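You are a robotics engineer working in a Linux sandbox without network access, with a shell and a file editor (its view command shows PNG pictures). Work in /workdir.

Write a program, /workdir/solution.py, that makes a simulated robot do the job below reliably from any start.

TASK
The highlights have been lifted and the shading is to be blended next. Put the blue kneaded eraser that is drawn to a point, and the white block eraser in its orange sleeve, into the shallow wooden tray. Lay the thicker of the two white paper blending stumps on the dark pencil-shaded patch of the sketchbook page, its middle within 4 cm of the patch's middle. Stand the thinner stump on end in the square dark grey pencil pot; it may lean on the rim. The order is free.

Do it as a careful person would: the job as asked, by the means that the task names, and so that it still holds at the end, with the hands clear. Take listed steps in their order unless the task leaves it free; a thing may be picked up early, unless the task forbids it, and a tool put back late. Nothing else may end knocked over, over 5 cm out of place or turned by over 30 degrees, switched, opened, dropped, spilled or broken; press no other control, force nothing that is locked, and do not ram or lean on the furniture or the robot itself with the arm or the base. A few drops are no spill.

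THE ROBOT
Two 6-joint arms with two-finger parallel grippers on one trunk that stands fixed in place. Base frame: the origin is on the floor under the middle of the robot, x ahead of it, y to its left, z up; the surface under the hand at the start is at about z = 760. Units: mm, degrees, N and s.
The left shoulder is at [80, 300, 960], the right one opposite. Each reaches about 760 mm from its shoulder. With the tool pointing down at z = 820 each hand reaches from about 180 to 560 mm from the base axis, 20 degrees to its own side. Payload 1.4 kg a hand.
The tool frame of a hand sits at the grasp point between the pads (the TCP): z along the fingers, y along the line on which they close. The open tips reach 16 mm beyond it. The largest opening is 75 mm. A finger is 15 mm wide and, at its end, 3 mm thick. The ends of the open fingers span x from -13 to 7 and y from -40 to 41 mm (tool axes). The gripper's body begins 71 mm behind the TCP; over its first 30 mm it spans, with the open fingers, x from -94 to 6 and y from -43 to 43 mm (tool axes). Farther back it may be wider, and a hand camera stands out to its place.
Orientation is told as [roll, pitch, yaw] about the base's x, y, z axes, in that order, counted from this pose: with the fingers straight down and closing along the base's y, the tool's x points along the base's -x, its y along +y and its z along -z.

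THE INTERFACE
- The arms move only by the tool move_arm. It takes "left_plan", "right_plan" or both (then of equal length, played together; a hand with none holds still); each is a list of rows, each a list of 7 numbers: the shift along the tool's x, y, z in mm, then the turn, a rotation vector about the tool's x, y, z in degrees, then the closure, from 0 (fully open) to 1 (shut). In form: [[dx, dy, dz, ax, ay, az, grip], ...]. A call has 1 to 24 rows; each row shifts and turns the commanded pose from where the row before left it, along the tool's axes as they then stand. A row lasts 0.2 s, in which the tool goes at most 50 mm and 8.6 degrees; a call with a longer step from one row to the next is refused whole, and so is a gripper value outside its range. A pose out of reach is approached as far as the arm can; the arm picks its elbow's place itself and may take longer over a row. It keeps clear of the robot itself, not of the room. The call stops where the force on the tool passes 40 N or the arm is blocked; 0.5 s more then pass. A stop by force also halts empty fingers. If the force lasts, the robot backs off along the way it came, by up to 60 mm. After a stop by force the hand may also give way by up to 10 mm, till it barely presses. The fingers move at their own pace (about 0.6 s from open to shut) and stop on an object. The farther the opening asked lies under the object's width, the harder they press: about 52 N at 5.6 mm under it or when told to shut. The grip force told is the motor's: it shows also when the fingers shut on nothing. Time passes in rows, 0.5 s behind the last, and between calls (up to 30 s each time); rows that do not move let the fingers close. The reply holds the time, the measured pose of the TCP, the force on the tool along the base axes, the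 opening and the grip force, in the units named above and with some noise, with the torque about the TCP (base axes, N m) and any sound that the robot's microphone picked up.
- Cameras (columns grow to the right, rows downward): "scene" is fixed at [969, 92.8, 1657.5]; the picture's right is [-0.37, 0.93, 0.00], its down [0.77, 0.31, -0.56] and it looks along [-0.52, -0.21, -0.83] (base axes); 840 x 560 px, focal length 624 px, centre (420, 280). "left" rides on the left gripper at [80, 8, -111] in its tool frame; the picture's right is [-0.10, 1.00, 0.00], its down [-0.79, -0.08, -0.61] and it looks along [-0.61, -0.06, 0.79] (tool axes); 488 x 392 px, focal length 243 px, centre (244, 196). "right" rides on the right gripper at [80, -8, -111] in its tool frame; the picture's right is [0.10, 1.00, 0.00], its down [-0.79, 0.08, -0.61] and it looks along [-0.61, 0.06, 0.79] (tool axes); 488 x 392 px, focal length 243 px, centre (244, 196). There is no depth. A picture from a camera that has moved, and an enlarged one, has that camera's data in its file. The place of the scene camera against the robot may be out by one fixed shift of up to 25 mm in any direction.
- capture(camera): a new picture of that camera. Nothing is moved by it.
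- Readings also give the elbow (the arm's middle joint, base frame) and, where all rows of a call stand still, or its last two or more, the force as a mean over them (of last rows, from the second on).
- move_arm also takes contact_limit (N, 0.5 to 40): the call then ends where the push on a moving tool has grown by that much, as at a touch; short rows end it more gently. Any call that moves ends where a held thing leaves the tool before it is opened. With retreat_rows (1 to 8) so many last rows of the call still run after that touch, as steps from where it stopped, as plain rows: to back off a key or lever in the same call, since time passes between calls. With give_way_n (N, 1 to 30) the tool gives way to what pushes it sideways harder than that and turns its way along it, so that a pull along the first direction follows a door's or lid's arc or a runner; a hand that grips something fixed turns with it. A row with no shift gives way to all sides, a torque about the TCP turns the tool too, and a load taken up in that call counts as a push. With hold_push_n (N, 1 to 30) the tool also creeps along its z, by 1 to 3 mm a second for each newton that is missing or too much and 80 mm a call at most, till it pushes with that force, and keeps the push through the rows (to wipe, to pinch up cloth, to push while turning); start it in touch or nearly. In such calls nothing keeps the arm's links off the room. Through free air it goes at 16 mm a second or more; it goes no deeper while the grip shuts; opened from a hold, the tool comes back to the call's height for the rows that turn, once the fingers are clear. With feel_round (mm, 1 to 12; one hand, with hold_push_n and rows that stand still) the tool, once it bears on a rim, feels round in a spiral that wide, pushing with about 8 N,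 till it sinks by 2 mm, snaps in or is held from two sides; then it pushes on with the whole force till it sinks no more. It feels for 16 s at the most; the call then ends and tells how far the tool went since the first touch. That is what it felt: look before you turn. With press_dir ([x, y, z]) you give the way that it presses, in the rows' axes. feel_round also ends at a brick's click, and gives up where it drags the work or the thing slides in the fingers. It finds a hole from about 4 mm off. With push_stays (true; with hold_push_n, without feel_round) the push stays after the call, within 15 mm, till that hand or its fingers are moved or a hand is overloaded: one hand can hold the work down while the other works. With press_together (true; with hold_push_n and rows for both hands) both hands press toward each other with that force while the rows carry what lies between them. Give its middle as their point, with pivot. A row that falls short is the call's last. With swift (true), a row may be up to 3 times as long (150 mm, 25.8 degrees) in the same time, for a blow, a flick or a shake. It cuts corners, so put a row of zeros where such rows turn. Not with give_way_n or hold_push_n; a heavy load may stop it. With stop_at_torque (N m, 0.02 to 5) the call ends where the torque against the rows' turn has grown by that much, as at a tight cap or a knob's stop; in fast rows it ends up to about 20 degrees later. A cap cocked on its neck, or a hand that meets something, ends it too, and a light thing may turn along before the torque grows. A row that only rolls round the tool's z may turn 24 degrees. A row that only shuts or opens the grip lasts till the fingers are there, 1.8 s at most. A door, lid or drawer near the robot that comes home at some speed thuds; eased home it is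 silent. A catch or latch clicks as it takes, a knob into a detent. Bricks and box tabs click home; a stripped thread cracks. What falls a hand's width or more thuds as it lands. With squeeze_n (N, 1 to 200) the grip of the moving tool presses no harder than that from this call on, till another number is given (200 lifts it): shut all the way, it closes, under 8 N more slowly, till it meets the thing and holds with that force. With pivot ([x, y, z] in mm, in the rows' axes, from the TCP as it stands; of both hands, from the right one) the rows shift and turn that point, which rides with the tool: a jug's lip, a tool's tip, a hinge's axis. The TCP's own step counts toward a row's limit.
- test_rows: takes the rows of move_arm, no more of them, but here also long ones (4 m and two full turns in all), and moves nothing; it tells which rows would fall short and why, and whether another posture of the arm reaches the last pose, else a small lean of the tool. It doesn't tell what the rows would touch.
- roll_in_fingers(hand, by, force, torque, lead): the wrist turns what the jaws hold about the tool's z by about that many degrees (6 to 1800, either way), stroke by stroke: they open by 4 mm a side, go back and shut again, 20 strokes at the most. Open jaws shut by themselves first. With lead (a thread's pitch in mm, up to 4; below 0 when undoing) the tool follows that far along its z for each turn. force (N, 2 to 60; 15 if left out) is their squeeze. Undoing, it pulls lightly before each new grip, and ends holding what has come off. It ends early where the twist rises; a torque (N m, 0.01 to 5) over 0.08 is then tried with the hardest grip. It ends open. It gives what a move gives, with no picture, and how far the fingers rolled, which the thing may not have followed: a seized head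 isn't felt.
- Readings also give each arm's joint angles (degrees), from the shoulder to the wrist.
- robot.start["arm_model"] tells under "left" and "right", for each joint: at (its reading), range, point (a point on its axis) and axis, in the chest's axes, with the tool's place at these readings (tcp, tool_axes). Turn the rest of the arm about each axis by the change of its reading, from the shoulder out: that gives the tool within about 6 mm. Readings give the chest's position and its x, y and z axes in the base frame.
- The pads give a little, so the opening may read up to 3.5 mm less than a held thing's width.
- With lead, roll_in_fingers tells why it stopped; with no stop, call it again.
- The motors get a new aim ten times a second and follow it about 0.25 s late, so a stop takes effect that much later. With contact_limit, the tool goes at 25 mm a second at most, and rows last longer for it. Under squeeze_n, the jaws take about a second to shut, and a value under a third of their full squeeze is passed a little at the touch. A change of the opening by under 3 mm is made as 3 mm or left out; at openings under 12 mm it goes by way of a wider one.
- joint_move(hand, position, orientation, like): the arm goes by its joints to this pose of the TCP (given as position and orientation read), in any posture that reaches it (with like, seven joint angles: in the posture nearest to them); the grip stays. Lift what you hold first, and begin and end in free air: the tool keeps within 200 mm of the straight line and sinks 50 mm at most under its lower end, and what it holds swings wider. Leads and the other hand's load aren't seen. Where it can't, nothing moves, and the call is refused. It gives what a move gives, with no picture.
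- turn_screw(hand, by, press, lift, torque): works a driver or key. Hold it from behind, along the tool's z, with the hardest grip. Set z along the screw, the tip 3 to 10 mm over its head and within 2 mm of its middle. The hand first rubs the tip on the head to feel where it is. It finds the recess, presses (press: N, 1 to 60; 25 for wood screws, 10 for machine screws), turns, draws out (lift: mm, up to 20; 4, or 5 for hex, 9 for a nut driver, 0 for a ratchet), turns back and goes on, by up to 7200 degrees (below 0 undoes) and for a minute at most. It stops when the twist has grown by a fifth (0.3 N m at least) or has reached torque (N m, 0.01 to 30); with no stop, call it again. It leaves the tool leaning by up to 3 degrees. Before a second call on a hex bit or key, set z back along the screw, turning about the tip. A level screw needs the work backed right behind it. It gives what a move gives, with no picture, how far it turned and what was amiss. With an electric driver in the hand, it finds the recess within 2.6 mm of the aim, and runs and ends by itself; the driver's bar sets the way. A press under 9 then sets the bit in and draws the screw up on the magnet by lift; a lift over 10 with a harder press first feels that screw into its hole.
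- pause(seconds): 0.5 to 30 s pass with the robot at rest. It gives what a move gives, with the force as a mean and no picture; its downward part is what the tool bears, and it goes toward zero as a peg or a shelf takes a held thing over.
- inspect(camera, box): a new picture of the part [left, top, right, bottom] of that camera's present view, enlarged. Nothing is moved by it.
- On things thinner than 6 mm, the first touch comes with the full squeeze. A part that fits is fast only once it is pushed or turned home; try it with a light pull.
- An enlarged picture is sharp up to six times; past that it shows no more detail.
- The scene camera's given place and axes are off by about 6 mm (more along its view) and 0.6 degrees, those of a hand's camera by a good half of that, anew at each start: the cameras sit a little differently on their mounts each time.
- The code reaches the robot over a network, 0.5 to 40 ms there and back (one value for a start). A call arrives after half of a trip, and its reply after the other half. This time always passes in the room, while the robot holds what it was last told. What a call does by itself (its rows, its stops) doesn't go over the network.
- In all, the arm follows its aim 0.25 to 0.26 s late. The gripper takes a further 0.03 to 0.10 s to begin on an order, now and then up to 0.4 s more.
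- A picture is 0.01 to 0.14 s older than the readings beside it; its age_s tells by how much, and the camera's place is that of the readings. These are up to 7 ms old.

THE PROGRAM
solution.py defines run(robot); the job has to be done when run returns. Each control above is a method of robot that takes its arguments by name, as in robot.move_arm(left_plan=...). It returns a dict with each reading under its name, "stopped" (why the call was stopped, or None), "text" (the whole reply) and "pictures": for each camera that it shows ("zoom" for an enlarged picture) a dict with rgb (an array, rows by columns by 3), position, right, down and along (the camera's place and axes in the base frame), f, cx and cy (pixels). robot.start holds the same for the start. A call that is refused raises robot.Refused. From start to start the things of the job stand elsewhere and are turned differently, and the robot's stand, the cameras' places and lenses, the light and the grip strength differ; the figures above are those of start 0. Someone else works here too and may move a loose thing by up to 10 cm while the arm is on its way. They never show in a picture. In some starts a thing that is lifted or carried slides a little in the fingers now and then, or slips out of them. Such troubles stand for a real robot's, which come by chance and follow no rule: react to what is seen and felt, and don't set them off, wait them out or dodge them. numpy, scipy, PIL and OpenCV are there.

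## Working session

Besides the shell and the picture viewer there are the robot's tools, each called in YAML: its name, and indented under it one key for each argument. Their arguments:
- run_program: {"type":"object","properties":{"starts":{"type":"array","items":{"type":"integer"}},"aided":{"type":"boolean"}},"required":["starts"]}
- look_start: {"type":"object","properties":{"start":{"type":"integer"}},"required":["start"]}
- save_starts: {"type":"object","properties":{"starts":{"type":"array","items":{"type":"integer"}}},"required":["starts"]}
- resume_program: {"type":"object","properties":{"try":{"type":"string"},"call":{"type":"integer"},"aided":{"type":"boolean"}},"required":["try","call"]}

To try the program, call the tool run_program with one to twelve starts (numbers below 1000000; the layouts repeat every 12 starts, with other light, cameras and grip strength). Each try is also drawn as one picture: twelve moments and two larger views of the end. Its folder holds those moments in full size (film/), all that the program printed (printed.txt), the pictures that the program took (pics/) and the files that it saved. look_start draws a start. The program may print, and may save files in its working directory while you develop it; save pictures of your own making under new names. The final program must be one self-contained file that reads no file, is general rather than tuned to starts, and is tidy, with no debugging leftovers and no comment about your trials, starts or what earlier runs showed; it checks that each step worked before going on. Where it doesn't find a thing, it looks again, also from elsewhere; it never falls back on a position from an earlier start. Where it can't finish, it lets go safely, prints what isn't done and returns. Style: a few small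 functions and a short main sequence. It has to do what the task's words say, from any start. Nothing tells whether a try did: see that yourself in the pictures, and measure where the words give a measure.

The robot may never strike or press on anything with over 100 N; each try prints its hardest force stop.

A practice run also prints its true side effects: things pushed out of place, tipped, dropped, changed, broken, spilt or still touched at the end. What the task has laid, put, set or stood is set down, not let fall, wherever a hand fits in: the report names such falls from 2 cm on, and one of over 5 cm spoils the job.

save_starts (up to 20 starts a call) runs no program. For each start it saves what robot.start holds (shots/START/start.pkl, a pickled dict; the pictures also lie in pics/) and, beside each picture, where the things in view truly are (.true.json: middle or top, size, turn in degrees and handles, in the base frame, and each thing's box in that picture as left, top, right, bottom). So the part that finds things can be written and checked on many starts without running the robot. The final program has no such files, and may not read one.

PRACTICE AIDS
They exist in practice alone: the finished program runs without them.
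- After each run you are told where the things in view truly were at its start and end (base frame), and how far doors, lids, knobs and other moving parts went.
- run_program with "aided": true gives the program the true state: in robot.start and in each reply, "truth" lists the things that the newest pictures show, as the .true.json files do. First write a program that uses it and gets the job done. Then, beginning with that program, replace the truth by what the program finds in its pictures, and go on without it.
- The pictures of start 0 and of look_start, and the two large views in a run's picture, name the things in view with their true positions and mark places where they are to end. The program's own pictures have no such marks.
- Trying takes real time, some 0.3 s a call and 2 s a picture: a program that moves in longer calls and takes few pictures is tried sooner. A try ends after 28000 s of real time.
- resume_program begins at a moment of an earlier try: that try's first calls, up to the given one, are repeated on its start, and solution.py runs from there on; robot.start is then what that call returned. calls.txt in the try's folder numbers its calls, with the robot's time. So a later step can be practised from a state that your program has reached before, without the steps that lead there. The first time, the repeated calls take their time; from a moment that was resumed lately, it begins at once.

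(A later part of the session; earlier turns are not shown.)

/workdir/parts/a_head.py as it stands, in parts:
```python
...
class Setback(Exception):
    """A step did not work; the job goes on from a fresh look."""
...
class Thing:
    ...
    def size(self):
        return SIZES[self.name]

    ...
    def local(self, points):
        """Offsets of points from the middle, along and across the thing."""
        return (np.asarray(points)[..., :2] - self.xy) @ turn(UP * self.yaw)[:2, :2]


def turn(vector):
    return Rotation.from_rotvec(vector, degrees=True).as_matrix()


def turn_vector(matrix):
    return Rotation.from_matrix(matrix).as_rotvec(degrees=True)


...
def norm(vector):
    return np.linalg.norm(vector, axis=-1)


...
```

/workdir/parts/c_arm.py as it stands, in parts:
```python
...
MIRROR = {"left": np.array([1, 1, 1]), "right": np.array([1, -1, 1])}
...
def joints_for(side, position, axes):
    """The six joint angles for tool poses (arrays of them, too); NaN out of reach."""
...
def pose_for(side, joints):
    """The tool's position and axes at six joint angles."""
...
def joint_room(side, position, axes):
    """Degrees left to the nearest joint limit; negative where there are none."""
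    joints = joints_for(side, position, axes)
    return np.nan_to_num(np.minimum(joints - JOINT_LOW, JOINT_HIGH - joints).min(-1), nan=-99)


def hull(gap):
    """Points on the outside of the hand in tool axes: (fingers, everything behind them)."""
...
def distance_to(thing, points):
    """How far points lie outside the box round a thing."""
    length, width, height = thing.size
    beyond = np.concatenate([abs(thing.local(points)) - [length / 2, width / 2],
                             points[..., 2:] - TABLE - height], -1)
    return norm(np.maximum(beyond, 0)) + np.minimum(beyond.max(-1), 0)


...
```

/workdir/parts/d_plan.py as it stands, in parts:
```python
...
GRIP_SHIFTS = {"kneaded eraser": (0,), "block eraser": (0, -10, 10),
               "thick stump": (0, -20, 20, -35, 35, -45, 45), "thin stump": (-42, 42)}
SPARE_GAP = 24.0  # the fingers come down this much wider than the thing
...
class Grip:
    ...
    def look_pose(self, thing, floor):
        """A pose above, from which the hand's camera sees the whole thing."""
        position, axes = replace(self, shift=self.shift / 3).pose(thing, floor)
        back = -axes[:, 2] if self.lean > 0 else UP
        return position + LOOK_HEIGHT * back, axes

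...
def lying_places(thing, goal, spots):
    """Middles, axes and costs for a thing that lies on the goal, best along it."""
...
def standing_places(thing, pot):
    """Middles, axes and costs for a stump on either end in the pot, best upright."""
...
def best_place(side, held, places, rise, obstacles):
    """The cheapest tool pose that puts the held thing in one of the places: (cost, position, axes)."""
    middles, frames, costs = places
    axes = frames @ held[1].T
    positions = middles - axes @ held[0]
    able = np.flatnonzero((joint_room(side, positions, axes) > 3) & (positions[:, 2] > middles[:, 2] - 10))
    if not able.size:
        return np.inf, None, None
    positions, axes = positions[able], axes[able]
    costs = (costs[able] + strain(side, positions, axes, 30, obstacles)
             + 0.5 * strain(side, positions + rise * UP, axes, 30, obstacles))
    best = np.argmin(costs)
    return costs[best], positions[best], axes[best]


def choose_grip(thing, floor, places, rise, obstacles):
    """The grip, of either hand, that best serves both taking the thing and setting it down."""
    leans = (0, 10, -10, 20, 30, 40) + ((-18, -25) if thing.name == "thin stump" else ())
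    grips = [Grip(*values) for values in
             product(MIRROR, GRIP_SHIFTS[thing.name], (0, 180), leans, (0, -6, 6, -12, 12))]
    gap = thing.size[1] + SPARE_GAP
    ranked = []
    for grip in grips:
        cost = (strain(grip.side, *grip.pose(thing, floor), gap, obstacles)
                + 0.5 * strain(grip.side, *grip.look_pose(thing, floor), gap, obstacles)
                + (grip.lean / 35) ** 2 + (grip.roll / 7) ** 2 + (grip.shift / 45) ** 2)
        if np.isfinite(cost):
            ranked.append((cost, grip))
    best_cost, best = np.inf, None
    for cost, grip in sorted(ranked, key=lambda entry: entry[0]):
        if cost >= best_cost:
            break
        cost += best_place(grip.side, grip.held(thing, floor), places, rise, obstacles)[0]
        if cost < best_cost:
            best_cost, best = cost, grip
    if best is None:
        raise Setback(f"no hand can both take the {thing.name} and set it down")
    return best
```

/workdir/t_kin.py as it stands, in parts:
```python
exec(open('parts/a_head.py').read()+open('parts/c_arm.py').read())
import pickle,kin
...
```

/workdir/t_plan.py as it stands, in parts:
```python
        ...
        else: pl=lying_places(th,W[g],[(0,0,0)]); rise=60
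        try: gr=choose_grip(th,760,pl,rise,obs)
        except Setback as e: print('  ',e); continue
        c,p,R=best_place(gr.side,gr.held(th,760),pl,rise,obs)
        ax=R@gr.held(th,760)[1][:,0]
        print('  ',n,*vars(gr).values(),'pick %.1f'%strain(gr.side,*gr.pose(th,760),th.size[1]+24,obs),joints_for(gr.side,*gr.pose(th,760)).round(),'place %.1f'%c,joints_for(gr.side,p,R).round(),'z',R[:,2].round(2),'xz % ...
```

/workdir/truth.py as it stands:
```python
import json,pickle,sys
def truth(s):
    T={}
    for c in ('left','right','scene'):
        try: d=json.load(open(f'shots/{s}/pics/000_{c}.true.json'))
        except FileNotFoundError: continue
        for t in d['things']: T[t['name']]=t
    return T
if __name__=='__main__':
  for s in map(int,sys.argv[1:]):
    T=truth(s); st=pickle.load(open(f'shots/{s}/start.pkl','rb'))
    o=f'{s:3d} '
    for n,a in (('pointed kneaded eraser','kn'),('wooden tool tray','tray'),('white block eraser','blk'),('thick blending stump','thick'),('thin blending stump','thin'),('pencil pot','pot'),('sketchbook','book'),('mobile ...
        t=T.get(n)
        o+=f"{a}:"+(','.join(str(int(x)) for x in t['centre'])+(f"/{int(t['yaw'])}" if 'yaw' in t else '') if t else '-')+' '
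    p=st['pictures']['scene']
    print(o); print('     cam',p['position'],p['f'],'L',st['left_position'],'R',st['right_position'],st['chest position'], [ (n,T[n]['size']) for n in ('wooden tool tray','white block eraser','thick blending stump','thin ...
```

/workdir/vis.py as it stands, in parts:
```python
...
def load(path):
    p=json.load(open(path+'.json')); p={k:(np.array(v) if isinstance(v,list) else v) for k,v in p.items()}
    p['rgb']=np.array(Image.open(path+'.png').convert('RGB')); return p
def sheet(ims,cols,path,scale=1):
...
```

View /workdir/shots/16/pics/000_scene.png

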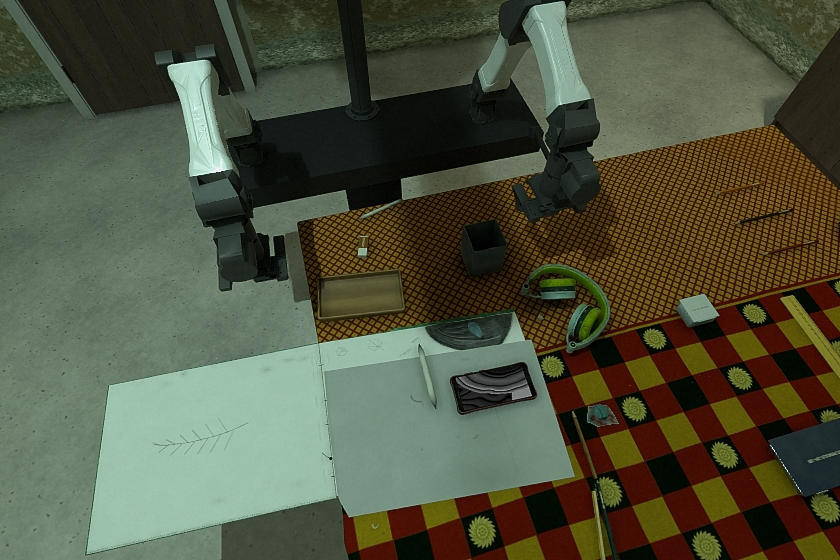

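```bash
cd /workdir; python3 - <<'E'
s=open('parts/c_arm.py').read()
s=s.replace('''    """How far points lie outside the box round a thing."""
    length, width, height = thing.size
    beyond = np.concatenate([abs(thing.local(points)) - [length / 2, width / 2],
                             points[..., 2:] - TABLE - height], -1)
    return norm(np.maximum(beyond, 0)) + np.minimum(beyond.max(-1), 0)
''','''    """How far points lie from a thing; of the tray only the rim counts."""
    beyond = abs(thing.local(points)) - np.array(thing.size[:2]) / 2
    aside = norm(np.maximum(beyond, 0)) + np.minimum(beyond.max(-1), 0)
    aside = abs(aside) if thing.name == "tray" else aside
    above = points[..., 2] - TABLE - thing.size[2]
    return np.hypot(np.maximum(aside, 0), np.maximum(above, 0)) + np.minimum(np.maximum(aside, above), 0)
''')
open('parts/c_arm.py','w').write(s)
s=open('parts/d_plan.py').read()
s=s.replace('''def choose_grip(thing, floor, places, rise, obstacles):
    """The grip, of either hand, that best serves both taking the thing and setting it down."""''','''def choose_grip(thing, floor, places, rise, obstacles):
    """The grip, of either hand, that best serves taking the thing and setting it down: (cost, grip)."""''')
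s=s.replace('''    if best is None:
        raise Setback(f"no hand can both take the {thing.name} and set it down")
    return best
''','''    return best_cost, best
''')
s=s.replace('''"thin stump": (-42, 42)}''','''"thin stump": (0, -20, 20, -42, 42)}''')
s=s.replace('''    able = np.flatnonzero((joint_room(side, positions, axes) > 3) & (positions[:, 2] > middles[:, 2] - 10))''','''    able = np.flatnonzero(joint_room(side, positions, axes) > 3)''')
open('parts/d_plan.py','w').write(s)
E
cat > parts/e_hand.py <<'E'
# ---------------------------------------------------------------- moving a hand

OPEN_GAP = 75.0
PARK_JOINTS = np.array([-66.0, 20.0, 80.0, 70.0, 90.0, 0.0])


class Hand:
    """One arm. Its joints are soft, so it keeps the commanded pose (aim) beside the one it reads."""

    def __init__(self, robot, side):
        self.robot, self.side = robot, side
        self.closure = 0.0
        self.load = np.empty((0, 3))  # the ends of what it holds, in tool axes
        self.note(robot.start)
        self.aim = self.position, self.axes

    def note(self, reply):
        self.position = np.array(reply[f"{self.side}_position"])
        angles = reply[f"{self.side}_orientation"]
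        self.axes = Rotation.from_euler("xyz", angles, degrees=True).as_matrix() @ TOOL_DOWN
        self.gap = reply[f"{self.side}_finger_gap"]

    def play(self, rows, **options):
        for first in range(0, len(rows), 24):
            plan = [[*map(float, row), self.closure] for row in rows[first:first + 24]]
            reply = self.robot.move_arm(**{f"{self.side}_plan": plan}, **options)
            self.note(reply)
            if reply["stopped"]:
                self.aim = self.position, self.axes
                raise Setback(reply["stopped"])

    def follow(self, poses, stride=30.0):
        """Go through the poses in straight lines, by at most `stride` mm a row."""
        rows = []
        for position, axes in poses:
            shift, spin = position - self.aim[0], turn_vector(self.aim[1].T @ axes)
            count = int(max(1, np.ceil(norm(shift) / stride), np.ceil(norm(spin) / 8)))
            rows += [[*shift @ self.aim[1] @ turn(spin * i / count) / count, *spin / count] for i in range(count)]
            self.aim = position, axes
        self.play(rows)

    def shift(self, offset, stride=15.0):
        self.follow([(self.aim[0] + offset, self.aim[1])], stride)

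    def set_gap(self, gap, **options):
        self.closure = float(np.clip(1 - gap / OPEN_GAP, 0, 1))
        self.play([np.zeros(6)] * 4, **options)

    def travel(self, position, axes, obstacles=()):
        """Swing to a pose by the joints, high when empty and low over the table when laden."""
        start, goal = joints_for(self.side, *self.aim), joints_for(self.side, position, axes)
        if np.isnan([start, goal]).any():
            raise Setback("a pose is out of reach")
        points = np.vstack([*hull(self.gap), self.load])
        lowest = TABLE + (35 if len(self.load) else 150)
        poses = []
        for joints in np.linspace(start, goal, 2 + int(abs(goal - start).max() / 4)):
            for _ in range(90):
                pose = pose_for(self.side, joints)
                placed = pose[0] + points @ pose[1].T
                if placed[:, 2].min() > lowest and all(distance_to(o, placed).min() > 20 for o in obstacles):
                    break
                joints[1] -= 0.5
            poses.append(pose)
        self.follow(poses + [(position, axes)], 45.0)

    def steer(self, position, axes, down=0.0):
        """Correct the aim by what the reading is off sideways and in turn, while going down."""
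        error = (position - self.position) * [1, 1, 0]
        twist = turn_vector(axes @ self.axes.T)
        self.follow([(self.aim[0] + 0.8 * error - down * UP,
                      turn(twist * (0.7 if norm(twist) > 2 else 0)) @ self.aim[1])], 12.0)

    def lower_to(self, position, axes):
        """Come down to a pose in free air, as the readings tell it."""
        for _ in range(6):
            height = self.position[2] - position[2]
            if height < 3 and norm((position - self.position)[:2]) < 2.5:
                return
            self.steer(position, axes, down=height if height < 20 else height - 10)

    def touch_down(self, position, axes):
        """Sink towards a pose, and past it if need be, till the hand stops following."""
        heights = [self.position[2]]
        while self.position[2] > position[2] - 18:
            off = norm((position - self.position)[:2]) > 2 and self.position[2] > position[2] + 5
            self.steer(position if off else self.position, self.axes, down=4.0)
            heights.append(self.position[2])
            if len(heights) > 3 and heights[-3] - heights[-1] < 1.5 and heights[-1] < position[2] + 18:
                return
            if len(heights) > 7 and heights[-7] - heights[-1] < 3:
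                raise Setback("the hand met something on its way down")
        raise Setback("the hand felt nothing under it")

    def park(self):
        self.closure = 0.0
        self.travel(*pose_for(self.side, PARK_JOINTS))


E
cat > parts/f_main.py <<'E'
# ---------------------------------------------------------------- the job

JOBS = (("kneaded eraser", "tray"), ("block eraser", "tray"), ("thick stump", "patch"), ("thin stump", "pot"))
SQUEEZE = {"kneaded eraser": 6, "block eraser": 15, "thick stump": 20, "thin stump": 20}


def pick(hand, thing, floor, grip):
    """Take a thing, steering by the hand's camera; returns how it sits in the hand."""
    hand.closure = 0.0
    hand.travel(*grip.look_pose(thing, floor))
    seen = look(hand, thing, floor, 'hover')
    if seen is None or norm(seen.xy - thing.xy) > 45:
        raise Setback(f"the {thing.name} is not where it was")
    hand.set_gap(thing.size[1] + SPARE_GAP)
    for height in (40, 20):
        position, axes = grip.pose(seen, floor)
        if height == 40:
            hand.follow([(position + (height + 10) * UP, axes)], 15.0)
        hand.lower_to(position + height * UP, axes)
        seen = look(hand, seen, floor, f'near{height}')
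    position, axes = grip.pose(seen, floor)
    hand.touch_down(position, axes)
    dbg('touch', thing.name, (hand.position - position).round(1))
    look(hand, seen, floor, 'touch')
    hand.shift(6 * UP)
    hand.set_gap(0, squeeze_n=SQUEEZE[thing.name])
    hand.set_gap(0)
    dbg('gap', hand.gap)
    if not thing.size[1] - 8 < hand.gap < thing.size[1] + 6 or hand.gap < 2.5:
        raise Setback(f"the fingers missed the {thing.name}")
    middle, frame = grip.held(seen, floor)
    hand.load = middle + np.outer([-0.5, 0, 0.5], frame[:, 0] * thing.size[0])
    hand.shift(50 * UP)
    look(hand, seen, floor, 'lifted')
    return middle, frame


def lay(hand, thing, held, places, obstacles):
    cost, position, axes = best_place(hand.side, held, places, 45, obstacles)
    hand.travel(position + 45 * UP, axes, obstacles)
    look(hand, thing, TABLE, 'above')
    hand.robot.capture(camera='scene')
    hand.lower_to(position + 20 * UP, axes)
    hand.touch_down(position, axes)
    dbg('set', thing.name, (hand.position - position).round(1), hand.gap)
    look(hand, thing, TABLE, 'set')
    hand.shift(6 * UP)
    hand.load = hand.load[:0]
    hand.set_gap(hand.gap + 16)
    hand.shift(70 * UP)
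    look(hand, thing, TABLE, 'released')


def stand(hand, thing, held, pot, obstacles):
    cost, position, axes = best_place(hand.side, held, standing_places(thing, pot), 125, obstacles)
    hand.travel(position + 125 * UP, axes, obstacles)
    for height in (115, 90, 55, 25):
        hand.lower_to(position + height * UP, axes)
        look(hand, thing, TABLE, f'pot{height}')
        zoom(hand.robot, pot.at(870), 100, f'zpot{height}')
        dbg('held', (hand.position + hand.axes @ held[0]).round(), (hand.axes @ held[1][:, 0]).round(2), LAST.get('thin stump'))
    hand.touch_down(position - 6 * UP, axes)
    dbg('stood', (hand.position - position).round(1), hand.gap)
    look(hand, thing, TABLE, 'potset')
    hand.shift(6 * UP)
    hand.load = hand.load[:0]
    hand.set_gap(40)
    hand.shift(-45 * axes[:, 2] + 20 * UP)
    look(hand, thing, TABLE, 'potreleased')
    hand.shift(60 * UP)


def transfer(hands, world, name, goal, spots):
    thing = world[name]
    floor = TABLE + (5 if name in ("kneaded eraser", "thick stump") else 0)
    obstacles = [other for key, other in world.items() if key not in (name, "patch")]
    if goal.name == "pot":
        places, rise = standing_places(thing, goal), 125
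    else:
        places, rise = lying_places(thing, goal, spots), 45
    cost, grip = choose_grip(thing, floor, places, rise, obstacles)
    dbg('plan', name, round(cost, 2), grip)
    if grip is None or (goal.name == "pot" and cost > 4.5):
        return False
    hand = hands[grip.side]
    held = pick(hand, thing, floor, grip)
    if goal.name == "pot":
        stand(hand, thing, held, goal, obstacles)
    else:
        lay(hand, thing, held, places, obstacles)
    hand.park()
    return True


def main(robot):
    hands = {side: Hand(robot, side) for side in MIRROR}
    for hand in hands.values():
        hand.park()
    world = survey(robot)
    block = world["block eraser"]
    side = np.sign(world["tray"].local(world["kneaded eraser"].xy)[0])
    for name, goal in JOBS:
        spots = [(0, 0, 0)] if goal != "tray" else [(42 * side * (1 if name == "kneaded eraser" else -1), 0, 0)]
        try:
            if not transfer(hands, world, name, world[goal], spots):
                d = block.xy - [60, 300]
                spot = Thing("patch", block.xy + [20, -10], np.degrees(np.arctan2(d[1], d[0])))
                transfer(hands, world, name, spot, [(0, 0, 0)])
                world = survey(robot)
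                transfer(hands, world, name, world[goal], spots)
        except Setback as e:
            print('SETBACK', e)
            for hand in hands.values():
                hand.load = hand.load[:0]
                hand.shift(60 * UP)
                hand.park()
        world = survey(robot)


E
cat > parts/x_aided.py <<'E'
# dev only
import pickle
LOG=[]; LAST={}; TAG=['']
NAMES={'kneaded eraser':'pointed kneaded eraser','block eraser':'white block eraser','thick stump':'thick blending stump','thin stump':'thin blending stump','tray':'wooden tool tray','pot':'pencil pot','book':'sketchbook','phone':'mobile phone'}
def dbg(*a): print(*a)
class Spy:
    def __init__(s,r): s.r=r; s.start=r.start; s.Refused=r.Refused; s.keep('start',{},r.start)
    def keep(s,n,k,rep):
        T={t['name']:t for t in rep.get('truth') or []}
        for a,b in NAMES.items():
            if b in T: LAST[a]={x:y for x,y in T[b].items() if x not in('name','size')}
        LOG.append(dict(call=n,args=k,tag=TAG[0],truth=dict(LAST),reply={a:b for a,b in rep.items() if a not in('truth','text')})); TAG[0]=''
    def __getattr__(s,n):
        def f(**k):
            rep=getattr(s.r,n)(**k); s.keep(n,k,rep); return rep
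        return f
def run(robot):
    try: main(Spy(robot))
    finally: pickle.dump(LOG,open('log.pkl','wb'))
E
cat > parts/x_fake.py <<'E'
PATCH=[]
def fake(name):
    t=LAST[name]; xy=np.array(t['centre'][:2])
    if name=='kneaded eraser':
        c=np.array(t['corners'])[:,:2]; d=np.linalg.svd(c-c.mean(0))[2][0]
        return Thing(name,xy,np.degrees(np.arctan2(d[1],d[0])))
    return Thing(name,xy,t['yaw'])
def survey(robot):
    TAG[0]='survey'; robot.capture(camera='scene')
    W={k:fake(k) for k in SIZES if k!='patch'}
    if not PATCH:
        b=LAST['book']['yaw']; PATCH.append(Thing('patch',W['kneaded eraser'].xy+(turn(UP*(b-179))@[-6,-3,0])[:2],b+90))
    W['patch']=PATCH[0]
    print({k:(LAST[k]['centre'],LAST[k].get('tilt')) for k in SIZES if k!='patch'})
    return W
def look(hand,thing,floor,tag):
    TAG[0]=tag+':'+thing.name; hand.robot.capture(camera=hand.side)
    t=fake(thing.name)
    t.yaw=thing.yaw+(t.yaw-thing.yaw+90)%180-90
    return t
def zoom(robot,X,half,tag):
    p=robot.start['pictures']['scene']
    c=(X-p['position'])@np.array([p['right'],p['down'],p['along']]).T
    u,v=c[:2]/c[2]*p['f']+[p['cx'],p['cy']]; h=half*p['f']/c[2]
    TAG[0]=tag; robot.inspect(camera='scene',box=[int(max(0,u-1.5*h)),int(max(0,v-h)),int(min(840,u+1.5*h)),int(min(560,v+h))])
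E
cat parts/{a_head,c_arm,d_plan,e_hand,f_main,x_aided,x_fake}.py > solution.py
python3 - <<'E'
s=open('t_plan.py').read()
s=s.replace('''        try: gr=choose_grip(th,760,pl,rise,obs)
        except Setback as e: print('  ',e); continue
''','''        tot,gr=choose_grip(th,760,pl,rise,obs)
        if gr is None: print('  none'); continue
''').replace("print('  ',n,*vars","print('  ',n[:5],'%.1f'%tot,*vars").replace("'z',R[:,2].round(2),'xz %.1f'%R[2,0],'ax %.2f'%ax[2],","").replace("rise=60","rise=45")
open('t_plan.py','w').write(s)
E
python3 t_plan.py | sed 's/  */ /g; s/\. / /g' | awk 'NF==1 || $2>0.6 || $1=="none"'
```

```text
0
 none
1
 thin 2.0 left 42 180 -10 0 pick 0.2 [ 5 61 62 67 88 13.] place 0.5 [ 35 42 111 -51 125 7.] 0.8s
2
 thin 4.9 left -42 180 40 0 pick 0.9 [ 32 37 110 0 116 35.] place 1.9 [ 46 57 63 44 138 -112.] 0.7s
3
 thin 1.8 left -42 0 -10 0 pick 0.2 [ -4 46 90 42 80 103.] place 0.5 [ 7 57 76 -18 24 -23.] 0.8s
4
 knead 1.3 left 0 0 30 0 pick 0.5 [ 24 72 38 48 112 44.] place 0.0 [ 38 65 52 48 64 -57.] 0.1s
 thick 3.5 right 45 0 40 0 pick 0.9 [ 29 76 36 33 110 25.] place 0.4 [ 31 69 47 26 74 -20.] 0.6s
 thin 1.7 left -42 0 -10 0 pick 0.0 [66 59 65 65 91 -8.] place 0.5 [ -4 22 147 -56 27 -20.] 0.7s
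5
 thin 2.2 left -42 0 -10 0 pick 0.8 [ 31 53 76 50 100 -93.] place 0.5 [ 4 49 95 -36 35 -14.] 0.8s
6
 thin 1.4 left -42 0 -10 0 pick 0.0 [-3 55 73 52 80 89.] place 0.5 [ 7 50 90 -24 24 -24.] 0.7s
7
 none
8
 none
9
 thin 2.5 left -42 0 0 0 pick 0.2 [ 23 70 42 68 90 -37.] place 1.1 [ 11 65 66 -29 42 -9.] 0.8s
10
 thin 1.5 left 42 180 -10 0 pick 0.0 [-7 55 73 57 81 59.] place 0.5 [ 16 48 100 -47 105 3.] 0.9s
11
 thin 1.4 left 42 180 -10 0 pick 0.0 [ 20 49 85 53 97 -47.] place 0.5 [ 22 55 85 -39 112 4.] 0.8s
```

run_program:
  starts: [0,3,4]
  aided: true

```text
start 0: the program ran to its end; ended at 253 s after 236 calls; force stops 0; side effects: none; picture: runs/005_start0/film.png
truly, at the start (base frame, mm): pointed kneaded eraser middle [384.0, -195.0, 772.0]; wooden tool tray middle [338.0, 7.0, 769.0], turned -3.0 degrees; white block eraser middle [468.0, 132.0, 766.0], turned -78.0 degrees; thick blending stump middle [460.0, -320.0, 771.0], turned -180.0 degrees; sketchbook middle [499.0, -314.0, 763.0], turned 179.0 degrees; thin blending stump middle [638.0, 151.0, 764.0], turned -36.0 degrees; pencil pot middle [717.0, 5.0, 809.0], turned 10.0 degrees; phone volume key middle [477.0, -238.0, 771.0], slid to -0.0 (shut 0.0, open 1.0); mobile phone middle [516.0, -199.0, 771.0], turned 179.0 degrees; thin paper sheet middle [555.0, -310.0, 765.0], its own corners [[709.0, -104.0, 764.0], [432.0, -85.0, 765.0], [401.0, -522.0, 765.0], [680.0, -514.0, 765.0]], 100% lying open; plain wooden pencil middle [724.0, -439.0, 763.0], turned 85.0 degrees; round kneaded eraser middle [779.0, -396.0, 769.0]; clear wrapper middle [783.0, -402.0, 761.0], its own corners [[802.0, -386.0, 760.0], [764.0, -377.0, 760.0], [765.0, -419.0, 761.0], [806.0,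 -423.0, 762.0]], 100% lying open; yellow pencil middle [680.0, -598.0, 764.0], turned -108.0 degrees; dark green pencil middle [701.0, -585.0, 764.0], turned -102.0 degrees; keyed ear cup middle [821.0, -222.0, 800.0], turned to 0.0 degrees (shut 0.0, open 95.0)
truly, at the end (base frame, mm): pointed kneaded eraser middle [387.0, -14.0, 771.0]; wooden tool tray middle [337.0, 10.0, 769.0], turned -3.0 degrees; white block eraser middle [295.0, 14.0, 770.0], turned -3.0 degrees; thick blending stump middle [379.0, -204.0, 771.0], turned -89.0 degrees; sketchbook middle [499.0, -314.0, 763.0], turned 179.0 degrees; thin blending stump middle [715.0, 5.0, 806.0], turned -35.0 degrees; pencil pot middle [715.0, 5.0, 809.0], turned 10.0 degrees; pencil shaving middle [315.0, -473.0, 761.0], turned -180.0 degrees; sketchbook cover middle [482.0, -744.0, 763.0], turned to -0.0 degrees (shut 180.0, open 0.0)
truly, parts that move: phone volume key slides from 0 (shut) to 1 (open) mm: -0 at the start, -0 to -0 on the way, -0 at the end; keyed ear cup turns from 0 (shut) to 95 (open) degrees: 0 at the start, 0 to 0 on the way, 0 at the end; sketchbook cover turns from 180 (shut) to 0 (open) degrees: 0 at the start, 0 to 0 on the way, -0 at the end; plain ear cup turns from 0 (shut) to 95 (open) degrees: 0 at the start, 0 to 0 on the way, 0 at the end; phone power key slides from 0 (shut) to 1 (open) mm: -0 at the start, -0 to -0 on the way, -0 at the end; headphones power key slides from 0 (shut) to 1 (open) mm: -0 at the start, -0 to -0 on the way, -0 at the end
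 flip=180, lean=0, roll=0)
touch kneaded eraser [ 0.7 -0.2 -1.3]
gap 14.7
set kneaded eraser [0.6 1.5 0.2] 11.3
{'kneaded eraser': ([387.0, -14.0, 771.0], None), 'block eraser': ([468.0, 132.0, 766.0], 0), 'thick stump': ([460.0, -320.0, 771.0], 0), 'thin stump': ([638.0, 151.0, 764.0], 0), 'tray': ([337.0, 10.0, 769.0], 0), 'pot': ([717.0, 5.0, 809.0], 0)}
plan block eraser 0.05 Grip(side='left', shift=0, flip=180, lean=0, roll=0)
touch block eraser [ 1.6 -0.8  0.6]
gap 20.2
set block eraser [ 0.4 -1.2  0.2] 20.2
{'kneaded eraser': ([387.0, -14.0, 771.0], None), 'block eraser': ([295.0, 14.0, 770.0], 0), 'thick stump': ([460.0, -320.0, 771.0], 0), 'thin stump': ([638.0, 151.0, 764.0], 0), 'tray': ([337.0, 10.0, 769.0], 0), 'pot': ([717.0, 5.0, 809.0], 0)}
plan thick stump 0.0 Grip(side='right', shift=0, flip=0, lean=0, roll=0)
touch thick stump [ 1.4 -0.2  0.1]
gap 10.8
set thick stump [ 0.2  0.7 -0.4] 10.8
{'kneaded eraser': ([387.0, -14.0, 771.0], None), 'block eraser': ([295.0, 14.0, 770.0], 0), 'thick stump': ([379.0, -204.0, 771.0], 60), 'thin stump': ([638.0, 151.0, 764.0], 0), 'tray': ([337.0, 10.0, 769.0], 0), 'pot': ([717.0, 5.0, 809.0], 0)}
plan thin stump inf None
plan thin stump 0.74 Grip(side='left', shift=0, flip=180, lean=30, roll=0)
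touch thin stump [-0.2 -0.3 -0.3]
gap 6.4
set thin stump [ 4.2 -3.4 -5.7] 6.4
{'kneaded eraser': ([387.0, -14.0, 771.0], None), 'block eraser': ([295.0, 14.0, 770.0], 0), 'thick stump': ([379.0, -204.0, 771.0], 60), 'thin stump': ([493.0, 121.0, 764.0], 30), 'tray': ([337.0, 10.0, 769.0], 0), 'pot': ([717.0, 5.0, 809.0], 0)}
plan thin stump 3.72 Grip(side='left', shift=42, flip=180, lean=10, roll=0)
touch thin stump [ 0.6 -0.   0.4]
gap 6.7
held [718.   5. 947.] [0.25 0.   0.97] {'centre': [718.0, 10.0, 945.0], 'yaw': -5.0, 'tilt': 77, 'foot_top_z': [881.0, 1009.0]}
held [718.   4. 922.] [0.25 0.   0.97] {'centre': [718.0, 9.0, 919.0], 'yaw': -5.0, 'tilt': 76, 'foot_top_z': [855.0, 983.0]}
held [717.   5. 889.] [0.25 0.   0.97] {'centre': [717.0, 10.0, 887.0], 'yaw': -5.0, 'tilt': 77, 'foot_top_z': [823.0, 951.0]}
held [716.   4. 855.] [ 0.26 -0.    0.97] {'centre': [716.0, 10.0, 852.0], 'yaw': -6.0, 'tilt': 76, 'foot_top_z': [788.0, 916.0]}
stood [ 0.5 -1.6 -3.7] 6.7
{'kneaded eraser': ([387.0, -14.0, 771.0], None), 'block eraser': ([295.0, 14.0, 770.0], 0), 'thick stump': ([379.0, -204.0, 771.0], 60), 'thin stump': ([715.0, 5.0, 806.0], 47), 'tray': ([337.0, 10.0, 769.0], 0), 'pot': ([715.0, 5.0, 809.0], 0)}

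start 3: the program ran to its end; ended at 212 s after 197 calls; force stops 0; side effects: none; picture: runs/005_start3/film.png
truly, at the start (base frame, mm): pointed kneaded eraser middle [384.0, -145.0, 772.0]; wooden tool tray middle [370.0, 74.0, 769.0], turned -37.0 degrees; white block eraser middle [428.0, 275.0, 766.0], turned 58.0 degrees; thick blending stump middle [460.0, -270.0, 771.0], turned -180.0 degrees; sketchbook middle [499.0, -264.0, 763.0], turned 179.0 degrees; thin blending stump middle [519.0, 221.0, 764.0], turned -73.0 degrees; pencil pot middle [628.0, 69.0, 809.0], turned -22.0 degrees; phone volume key middle [477.0, -188.0, 771.0], slid to -0.0 (shut 0.0, open 1.0); thin paper sheet middle [555.0, -260.0, 765.0], its own corners [[709.0, -54.0, 764.0], [432.0, -35.0, 765.0], [401.0, -472.0, 765.0], [680.0, -464.0, 765.0]], 100% lying open; mobile phone middle [516.0, -149.0, 771.0], turned 179.0 degrees; plain wooden pencil middle [724.0, -389.0, 763.0], turned 85.0 degrees; yellow pencil middle [680.0, -548.0, 764.0], turned -108.0 degrees; dark green pencil middle [701.0, -535.0, 764.0], turned -102.0 degrees; sketchbook cover middle [482.0, -694.0, 763.0], turned to 0.0 degrees (shut 180.0, open 0.0)
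truly, at the end (base frame, mm): pointed kneaded eraser middle [391.0, 32.0, 770.0]; wooden tool tray middle [370.0, 74.0, 769.0], turned -37.0 degrees; white block eraser middle [335.0, 92.0, 770.0], turned -38.0 degrees; thick blending stump middle [379.0, -146.0, 771.0], turned -91.0 degrees; sketchbook middle [499.0, -264.0, 763.0], turned 179.0 degrees; thin blending stump middle [621.0, 75.0, 806.0], turned -74.0 degrees; pencil pot middle [621.0, 75.0, 809.0], turned -29.0 degrees; sketchbook cover middle [482.0, -694.0, 763.0], turned to -0.0 degrees (shut 180.0, open 0.0)
truly, parts that move: phone volume key slides from 0 (shut) to 1 (open) mm: -0 at the start, -0 to -0 on the way, -0 at the end; sketchbook cover turns from 180 (shut) to 0 (open) degrees: 0 at the start, 0 to 0 on the way, -0 at the end; plain ear cup turns from 0 (shut) to 95 (open) degrees: 0 at the start, 0 to 0 on the way, 0 at the end; keyed ear cup turns from 0 (shut) to 95 (open) degrees: 0 at the start, 0 to 0 on the way, 0 at the end; phone power key slides from 0 (shut) to 1 (open) mm: -0 at the start, -0 to -0 on the way, -0 at the end
{'kneaded eraser': ([384.0, -145.0, 772.0], None), 'block eraser': ([428.0, 275.0, 766.0], 0), 'thick stump': ([460.0, -270.0, 771.0], 0), 'thin stump': ([519.0, 221.0, 764.0], 0), 'tray': ([370.0, 74.0, 769.0], 0), 'pot': ([628.0, 69.0, 809.0], 0)}
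plan kneaded eraser 0.0 Grip(side='right', shift=0, flip=180, lean=0, roll=0)
touch kneaded eraser [0.5 0.7 0. ]
gap 14.6
set kneaded eraser [2.9 2.3 0.3] 7.4
{'kneaded eraser': ([391.0, 32.0, 770.0], None), 'block eraser': ([428.0, 275.0, 766.0], 0), 'thick stump': ([460.0, -270.0, 771.0], 0), 'thin stump': ([519.0, 221.0, 764.0], 0), 'tray': ([370.0, 74.0, 769.0], 0), 'pot': ([628.0, 69.0, 809.0], 0)}
plan block eraser 0.0 Grip(side='left', shift=0, flip=180, lean=0, roll=0)
touch block eraser [ 1.2  0.8 -0.9]
gap 20.9
set block eraser [ 1.1 -0.8  4. ] 20.0
{'kneaded eraser': ([391.0, 32.0, 770.0], None), 'block eraser': ([335.0, 92.0, 770.0], 0), 'thick stump': ([460.0, -270.0, 771.0], 0), 'thin stump': ([519.0, 221.0, 764.0], 0), 'tray': ([370.0, 74.0, 769.0], 0), 'pot': ([628.0, 69.0, 809.0], 0)}
plan thick stump 0.0 Grip(side='right', shift=0, flip=0, lean=0, roll=0)
touch thick stump [1.3 0.3 0.4]
gap 10.8
set thick stump [-0.4  0.5 -0.5] 10.8
{'kneaded eraser': ([391.0, 32.0, 770.0], None), 'block eraser': ([335.0, 92.0, 770.0], 0), 'thick stump': ([379.0, -146.0, 771.0], 0), 'thin stump': ([519.0, 221.0, 764.0], 0), 'tray': ([370.0, 74.0, 769.0], 0), 'pot': ([628.0, 69.0, 809.0], 0)}
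plan thin stump 1.74 Grip(side='left', shift=-42, flip=0, lean=-10, roll=0)
touch thin stump [ 2.  -0.  -5.8]
gap 7.0
held [629.  69. 950.] [ 0.01  0.   -1.  ] {'centre': [622.0, 72.0, 960.0], 'yaw': -27.0, 'tilt': 95, 'foot_top_z': [895.0, 1025.0]}
held [628.  69. 923.] [ 0.  0. -1.] {'centre': [621.0, 71.0, 934.0], 'yaw': -28.0, 'tilt': 95, 'foot_top_z': [868.0, 999.0]}
held [629.  69. 891.] [ 0.01  0.01 -1.  ] {'centre': [622.0, 70.0, 902.0], 'yaw': -28.0, 'tilt': 95, 'foot_top_z': [837.0, 967.0]}
held [628.  69. 858.] [ 0.  0. -1.] {'centre': [621.0, 71.0, 869.0], 'yaw': -28.0, 'tilt': 94, 'foot_top_z': [804.0, 934.0]}
stood [  0.5  -1.5 -18.1] 7.0
{'kneaded eraser': ([391.0, 32.0, 770.0], None), 'block eraser': ([335.0, 92.0, 770.0], 0), 'thick stump': ([379.0, -146.0, 771.0], 0), 'thin stump': ([621.0, 75.0, 806.0], 138), 'tray': ([370.0, 74.0, 769.0], 0), 'pot': ([621.0, 75.0, 809.0], 0)}

start 4: the program crashed; ended at 125 s after 102 calls; force stops 0; side effects: thick stump is still touched; picture: runs/005_start4/film.png
truly, at the start (base frame, mm): pointed kneaded eraser middle [613.0, 102.0, 773.0]; wooden tool tray middle [462.0, -117.0, 769.0], turned 82.0 degrees; white block eraser middle [330.0, -84.0, 766.0], turned -16.0 degrees; thick blending stump middle [685.0, -25.0, 771.0], turned 178.0 degrees; sketchbook middle [724.0, -20.0, 763.0], turned 177.0 degrees; thin blending stump middle [223.0, -17.0, 764.0], turned 106.0 degrees; pencil pot middle [439.0, 175.0, 809.0], turned -91.0 degrees; plain ear cup middle [580.0, 299.0, 801.0], turned to 0.0 degrees (shut 0.0, open 95.0); folding headphones middle [618.0, 312.0, 784.0], turned -90.0 degrees; white eraser chip middle [616.0, 252.0, 762.0], turned -90.0 degrees; keyed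 ear cup middle [672.0, 321.0, 800.0], turned to 0.0 degrees (shut 0.0, open 95.0); sketchbook cover middle [693.0, -450.0, 755.0], turned to -2.0 degrees (shut 180.0, open 0.0); mobile phone middle [745.0, 94.0, 771.0], turned 177.0 degrees; eraser case lid middle [697.0, 580.0, 787.0], turned to -0.0 degrees (shut 0.0, open 120.0); eraser case middle [700.0, 580.0, 773.0], turned -90.0 degrees
truly, at the end (base frame, mm): pointed kneaded eraser middle [607.0, 109.0, 774.0]; wooden tool tray middle [464.0, -118.0, 769.0], turned 82.0 degrees; white block eraser middle [455.0, -175.0, 770.0], turned 80.0 degrees; thick blending stump middle [673.0, -41.0, 812.0], turned 177.0 degrees; sketchbook middle [724.0, -20.0, 763.0], turned 177.0 degrees; thin blending stump middle [223.0, -17.0, 764.0], turned 106.0 degrees; pencil pot middle [439.0, 175.0, 809.0], turned -91.0 degrees; phone volume key middle [704.0, 57.0, 771.0], slid to -0.0 (shut 0.0, open 1.0); phone power key middle [706.0, 84.0, 771.0], slid to -0.0 (shut 0.0, open 1.0); thin paper sheet middle [780.0, -18.0, 765.0], its own corners [[940.0, 182.0, 764.0], [664.0, 211.0, 765.0], [619.0, -225.0, 765.0], [898.0, -226.0, 765.0]], 100% lying open; mobile phone middle [745.0, 94.0, 771.0], turned 177.0 degrees; white eraser chip middle [616.0, 252.0, 762.0], turned -90.0 degrees; plain ear cup middle [580.0, 299.0, 801.0], turned to 0.0 degrees (shut 0.0, open 95.0); headphones power key middle [652.0, 311.0, 831.0], slid to -0.0 (shut 0.0, open 1.0); keyed ear cup middle [672.0, 321.0, 800.0], turned to 0.0 degrees (shut 0.0, open 95.0); folding headphones middle [618.0, 312.0, 784.0], turned -90.0 degrees
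truly, parts that move: plain ear cup turns from 0 (shut) to 95 (open) degrees: 0 at the start, 0 to 0 on the way, 0 at the end; keyed ear cup turns from 0 (shut) to 95 (open) degrees: 0 at the start, 0 to 0 on the way, 0 at the end; sketchbook cover turns from 180 (shut) to 0 (open) degrees: -2 at the start, -2 to -2 on the way, -2 at the end; eraser case lid turns from 0 (shut) to 120 (open) degrees: -0 at the start, -0 to -0 on the way, -0 at the end; phone volume key slides from 0 (shut) to 1 (open) mm: -0 at the start, -0 to -0 on the way, -0 at the end; headphones power key slides from 0 (shut) to 1 (open) mm: -0 at the start, -0 to -0 on the way, -0 at the end; phone power key slides from 0 (shut) to 1 (open) mm: -0 at the start, -0 to -0 on the way, -0 at the end
, 'thick stump': ([685.0, -25.0, 771.0], 0), 'thin stump': ([223.0, -17.0, 764.0], 0), 'tray': ([462.0, -117.0, 769.0], 0), 'pot': ([439.0, 175.0, 809.0], 0)}
plan kneaded eraser 0.8 Grip(side='left', shift=0, flip=0, lean=30, roll=0)
touch kneaded eraser [ 0.8 -0.1  4.1]
gap 13.3
SETBACK the fingers missed the kneaded eraser
{'kneaded eraser': ([607.0, 109.0, 774.0], None), 'block eraser': ([330.0, -84.0, 766.0], 0), 'thick stump': ([685.0, -25.0, 771.0], 0), 'thin stump': ([223.0, -17.0, 764.0], 0), 'tray': ([462.0, -117.0, 769.0], 0), 'pot': ([439.0, 175.0, 809.0], 0)}
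plan block eraser 0.0 Grip(side='right', shift=0, flip=180, lean=0, roll=0)
touch block eraser [0.5 0.5 1.6]
gap 20.0
set block eraser [ 0.5  0.2 -0.6] 20.0
{'kneaded eraser': ([607.0, 109.0, 774.0], None), 'block eraser': ([455.0, -175.0, 770.0], 0), 'thick stump': ([685.0, -25.0, 771.0], 0), 'thin stump': ([223.0, -17.0, 764.0], 0), 'tray': ([464.0, -118.0, 769.0], 0), 'pot': ([439.0, 175.0, 809.0], 0)}
plan thick stump 3.4 Grip(side='right', shift=45, flip=0, lean=40, roll=0)
touch thick stump [ 0.7  1.3 11. ]
gap 10.8
SETBACK a pose is out of reach
Traceback (most recent call last):
  File "solution.py", line 461, in main
    if not transfer(hands, world, name, world[goal], spots):
           ~~~~~~~~^^^^^^^^^^^^^^^^^^^^^^^^^^^^^^^^^^^^^^^^
  File "solution.py", line 446, in transfer
    lay(hand, thing, held, places, obstacles)
    ~~~^^^^^^^^^^^^^^^^^^^^^^^^^^^^^^^^^^^^^^
  File "solution.py", line 396, in lay
    hand.travel(position + 45 * UP, axes, obstacles)
    ~~~~~~~~~~~^^^^^^^^^^^^^^^^^^^^^^^^^^^^^^^^^^^^^
  File "solution.py", line 310, in travel
    raise Setback("a pose is out of reach")
<run_path>.Setback: a pose is out of reach

During handling of the above exception, another exception occurred:

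Traceback (most recent call last):
  File "solution.py", line 493, in run
    try: main(Spy(robot))
         ~~~~^^^^^^^^^^^^
  File "solution.py", line 472, in main
    hand.park()
    ~~~~~~~~~^^
  File "solution.py", line 354, in park
    self.travel(*pose_for(self.side, PARK_JOINTS))
    ~~~~~~~~~~~^^^^^^^^^^^^^^^^^^^^^^^^^^^^^^^^^^^
  File "solution.py", line 310, in travel
    raise Setback("a pose is out of reach")
<run_path>.Setback: a pose is out of reach
```

```bash
cd /workdir
cat > lg.py <<'E'
import pickle,sys,numpy as np
from vis import *
def L(run): return pickle.load(open(f'runs/{run}/log.pkl','rb'))
def pics(run,key=''):
    for i,e in enumerate(L(run)):
        for c,p in e['reply'].get('pictures',{}).items():
            if any(k in e['tag'] for k in key.split('|')): yield i,e,c,p
def label(im,t):
    im=im.copy(); cv2.putText(im,t,(4,16),0,0.5,(255,0,255),1,cv2.LINE_AA); return im
def gain(im,g=1.4): return np.clip(im*g,0,255).astype(np.uint8)
E
python3 -c "
from lg import *
ims=[]
for i,e,c,p in pics('005_start3','kneaded'):
    print(i,e['tag'],e['truth']['kneaded eraser']); ims.append(label(gain(p['rgb']),e['tag']))
sheet(ims,4,'v/a.png',0.85)
ims=[]
for i,e,c,p in pics('005_start3','pot'):
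    print(i,e['tag'],e['truth']['thin stump'],e['truth']['pot']['centre']); ims.append(label(gain(cv2.resize(p['rgb'],(488,392 if c!='zoom' else 325))),e['tag']))
sheet(ims,5,'v/b.png',0.7)
"
```

```text
6 hover:kneaded eraser {'centre': [384.0, -145.0, 772.0], 'corners': [[377.0, -159.0, 774.0], [409.0, -136.0, 771.0], [403.0, -133.0, 771.0], [366.0, -153.0, 771.0]], 'top_z': 782.0}
10 near40:kneaded eraser {'centre': [384.0, -145.0, 772.0], 'corners': [[377.0, -159.0, 774.0], [409.0, -136.0, 771.0], [403.0, -133.0, 771.0], [366.0, -153.0, 771.0]], 'top_z': 782.0}
13 near20:kneaded eraser {'centre': [384.0, -145.0, 772.0], 'corners': [[377.0, -159.0, 774.0], [409.0, -136.0, 771.0], [403.0, -133.0, 771.0], [366.0, -153.0, 771.0]], 'top_z': 782.0}
21 touch:kneaded eraser {'centre': [384.0, -145.0, 772.0], 'corners': [[377.0, -159.0, 774.0], [409.0, -136.0, 771.0], [403.0, -133.0, 771.0], [366.0, -153.0, 771.0]], 'top_z': 782.0}
26 lifted:kneaded eraser {'centre': [378.0, -144.0, 809.0], 'corners': [[363.0, -157.0, 810.0], [404.0, -135.0, 807.0], [399.0, -131.0, 807.0], [357.0, -151.0, 810.0]], 'top_z': 820.0}
29 above:kneaded eraser {'centre': [404.0, 51.0, 820.0], 'corners': [[418.0, 33.0, 821.0], [423.0, 40.0, 821.0], [385.0, 73.0, 816.0], [383.0, 67.0, 815.0]], 'top_z': 834.0}
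42 set:kneaded eraser {'centre': [407.0, 55.0, 775.0], 'corners': [[421.0, 36.0, 775.0], [426.0, 42.0, 775.0], [388.0, 78.0, 772.0], [385.0, 72.0, 771.0]], 'top_z': 790.0}
46 released:kneaded eraser {'centre': [391.0, 32.0, 770.0], 'corners': [[407.0, 18.0, 773.0], [413.0, 24.0, 769.0], [368.0, 50.0, 772.0], [366.0, 47.0, 774.0]], 'top_z': 778.0}
162 pot115:thin stump {'centre': [622.0, 72.0, 960.0], 'yaw': -27.0, 'tilt': 95, 'foot_top_z': [895.0, 1025.0]} [628.0, 69.0, 809.0]
163 zpot115 {'centre': [622.0, 72.0, 960.0], 'yaw': -27.0, 'tilt': 95, 'foot_top_z': [895.0, 1025.0]} [628.0, 69.0, 809.0]
166 pot90:thin stump {'centre': [621.0, 71.0, 934.0], 'yaw': -28.0, 'tilt': 95, 'foot_top_z': [868.0, 999.0]} [628.0, 69.0, 809.0]
167 zpot90 {'centre': [621.0, 71.0, 934.0], 'yaw': -28.0, 'tilt': 95, 'foot_top_z': [868.0, 999.0]} [628.0, 69.0, 809.0]
170 pot55:thin stump {'centre': [622.0, 70.0, 902.0], 'yaw': -28.0, 'tilt': 95, 'foot_top_z': [837.0, 967.0]} [628.0, 69.0, 809.0]
171 zpot55 {'centre': [622.0, 70.0, 902.0], 'yaw': -28.0, 'tilt': 95, 'foot_top_z': [837.0, 967.0]} [628.0, 69.0, 809.0]
174 pot25:thin stump {'centre': [621.0, 71.0, 869.0], 'yaw': -28.0, 'tilt': 94, 'foot_top_z': [804.0, 934.0]} [628.0, 69.0, 809.0]
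175 zpot25 {'centre': [621.0, 71.0, 869.0], 'yaw': -28.0, 'tilt': 94, 'foot_top_z': [804.0, 934.0]} [628.0, 69.0, 809.0]
189 potset:thin stump {'centre': [622.0, 69.0, 828.0], 'yaw': -26.0, 'tilt': 95, 'foot_top_z': [763.0, 894.0]} [628.0, 69.0, 809.0]
193 potreleased:thin stump {'centre': [621.0, 75.0, 806.0], 'yaw': -74.0, 'tilt': 138, 'foot_top_z': [761.0, 851.0]} [621.0, 75.0, 809.0]
```

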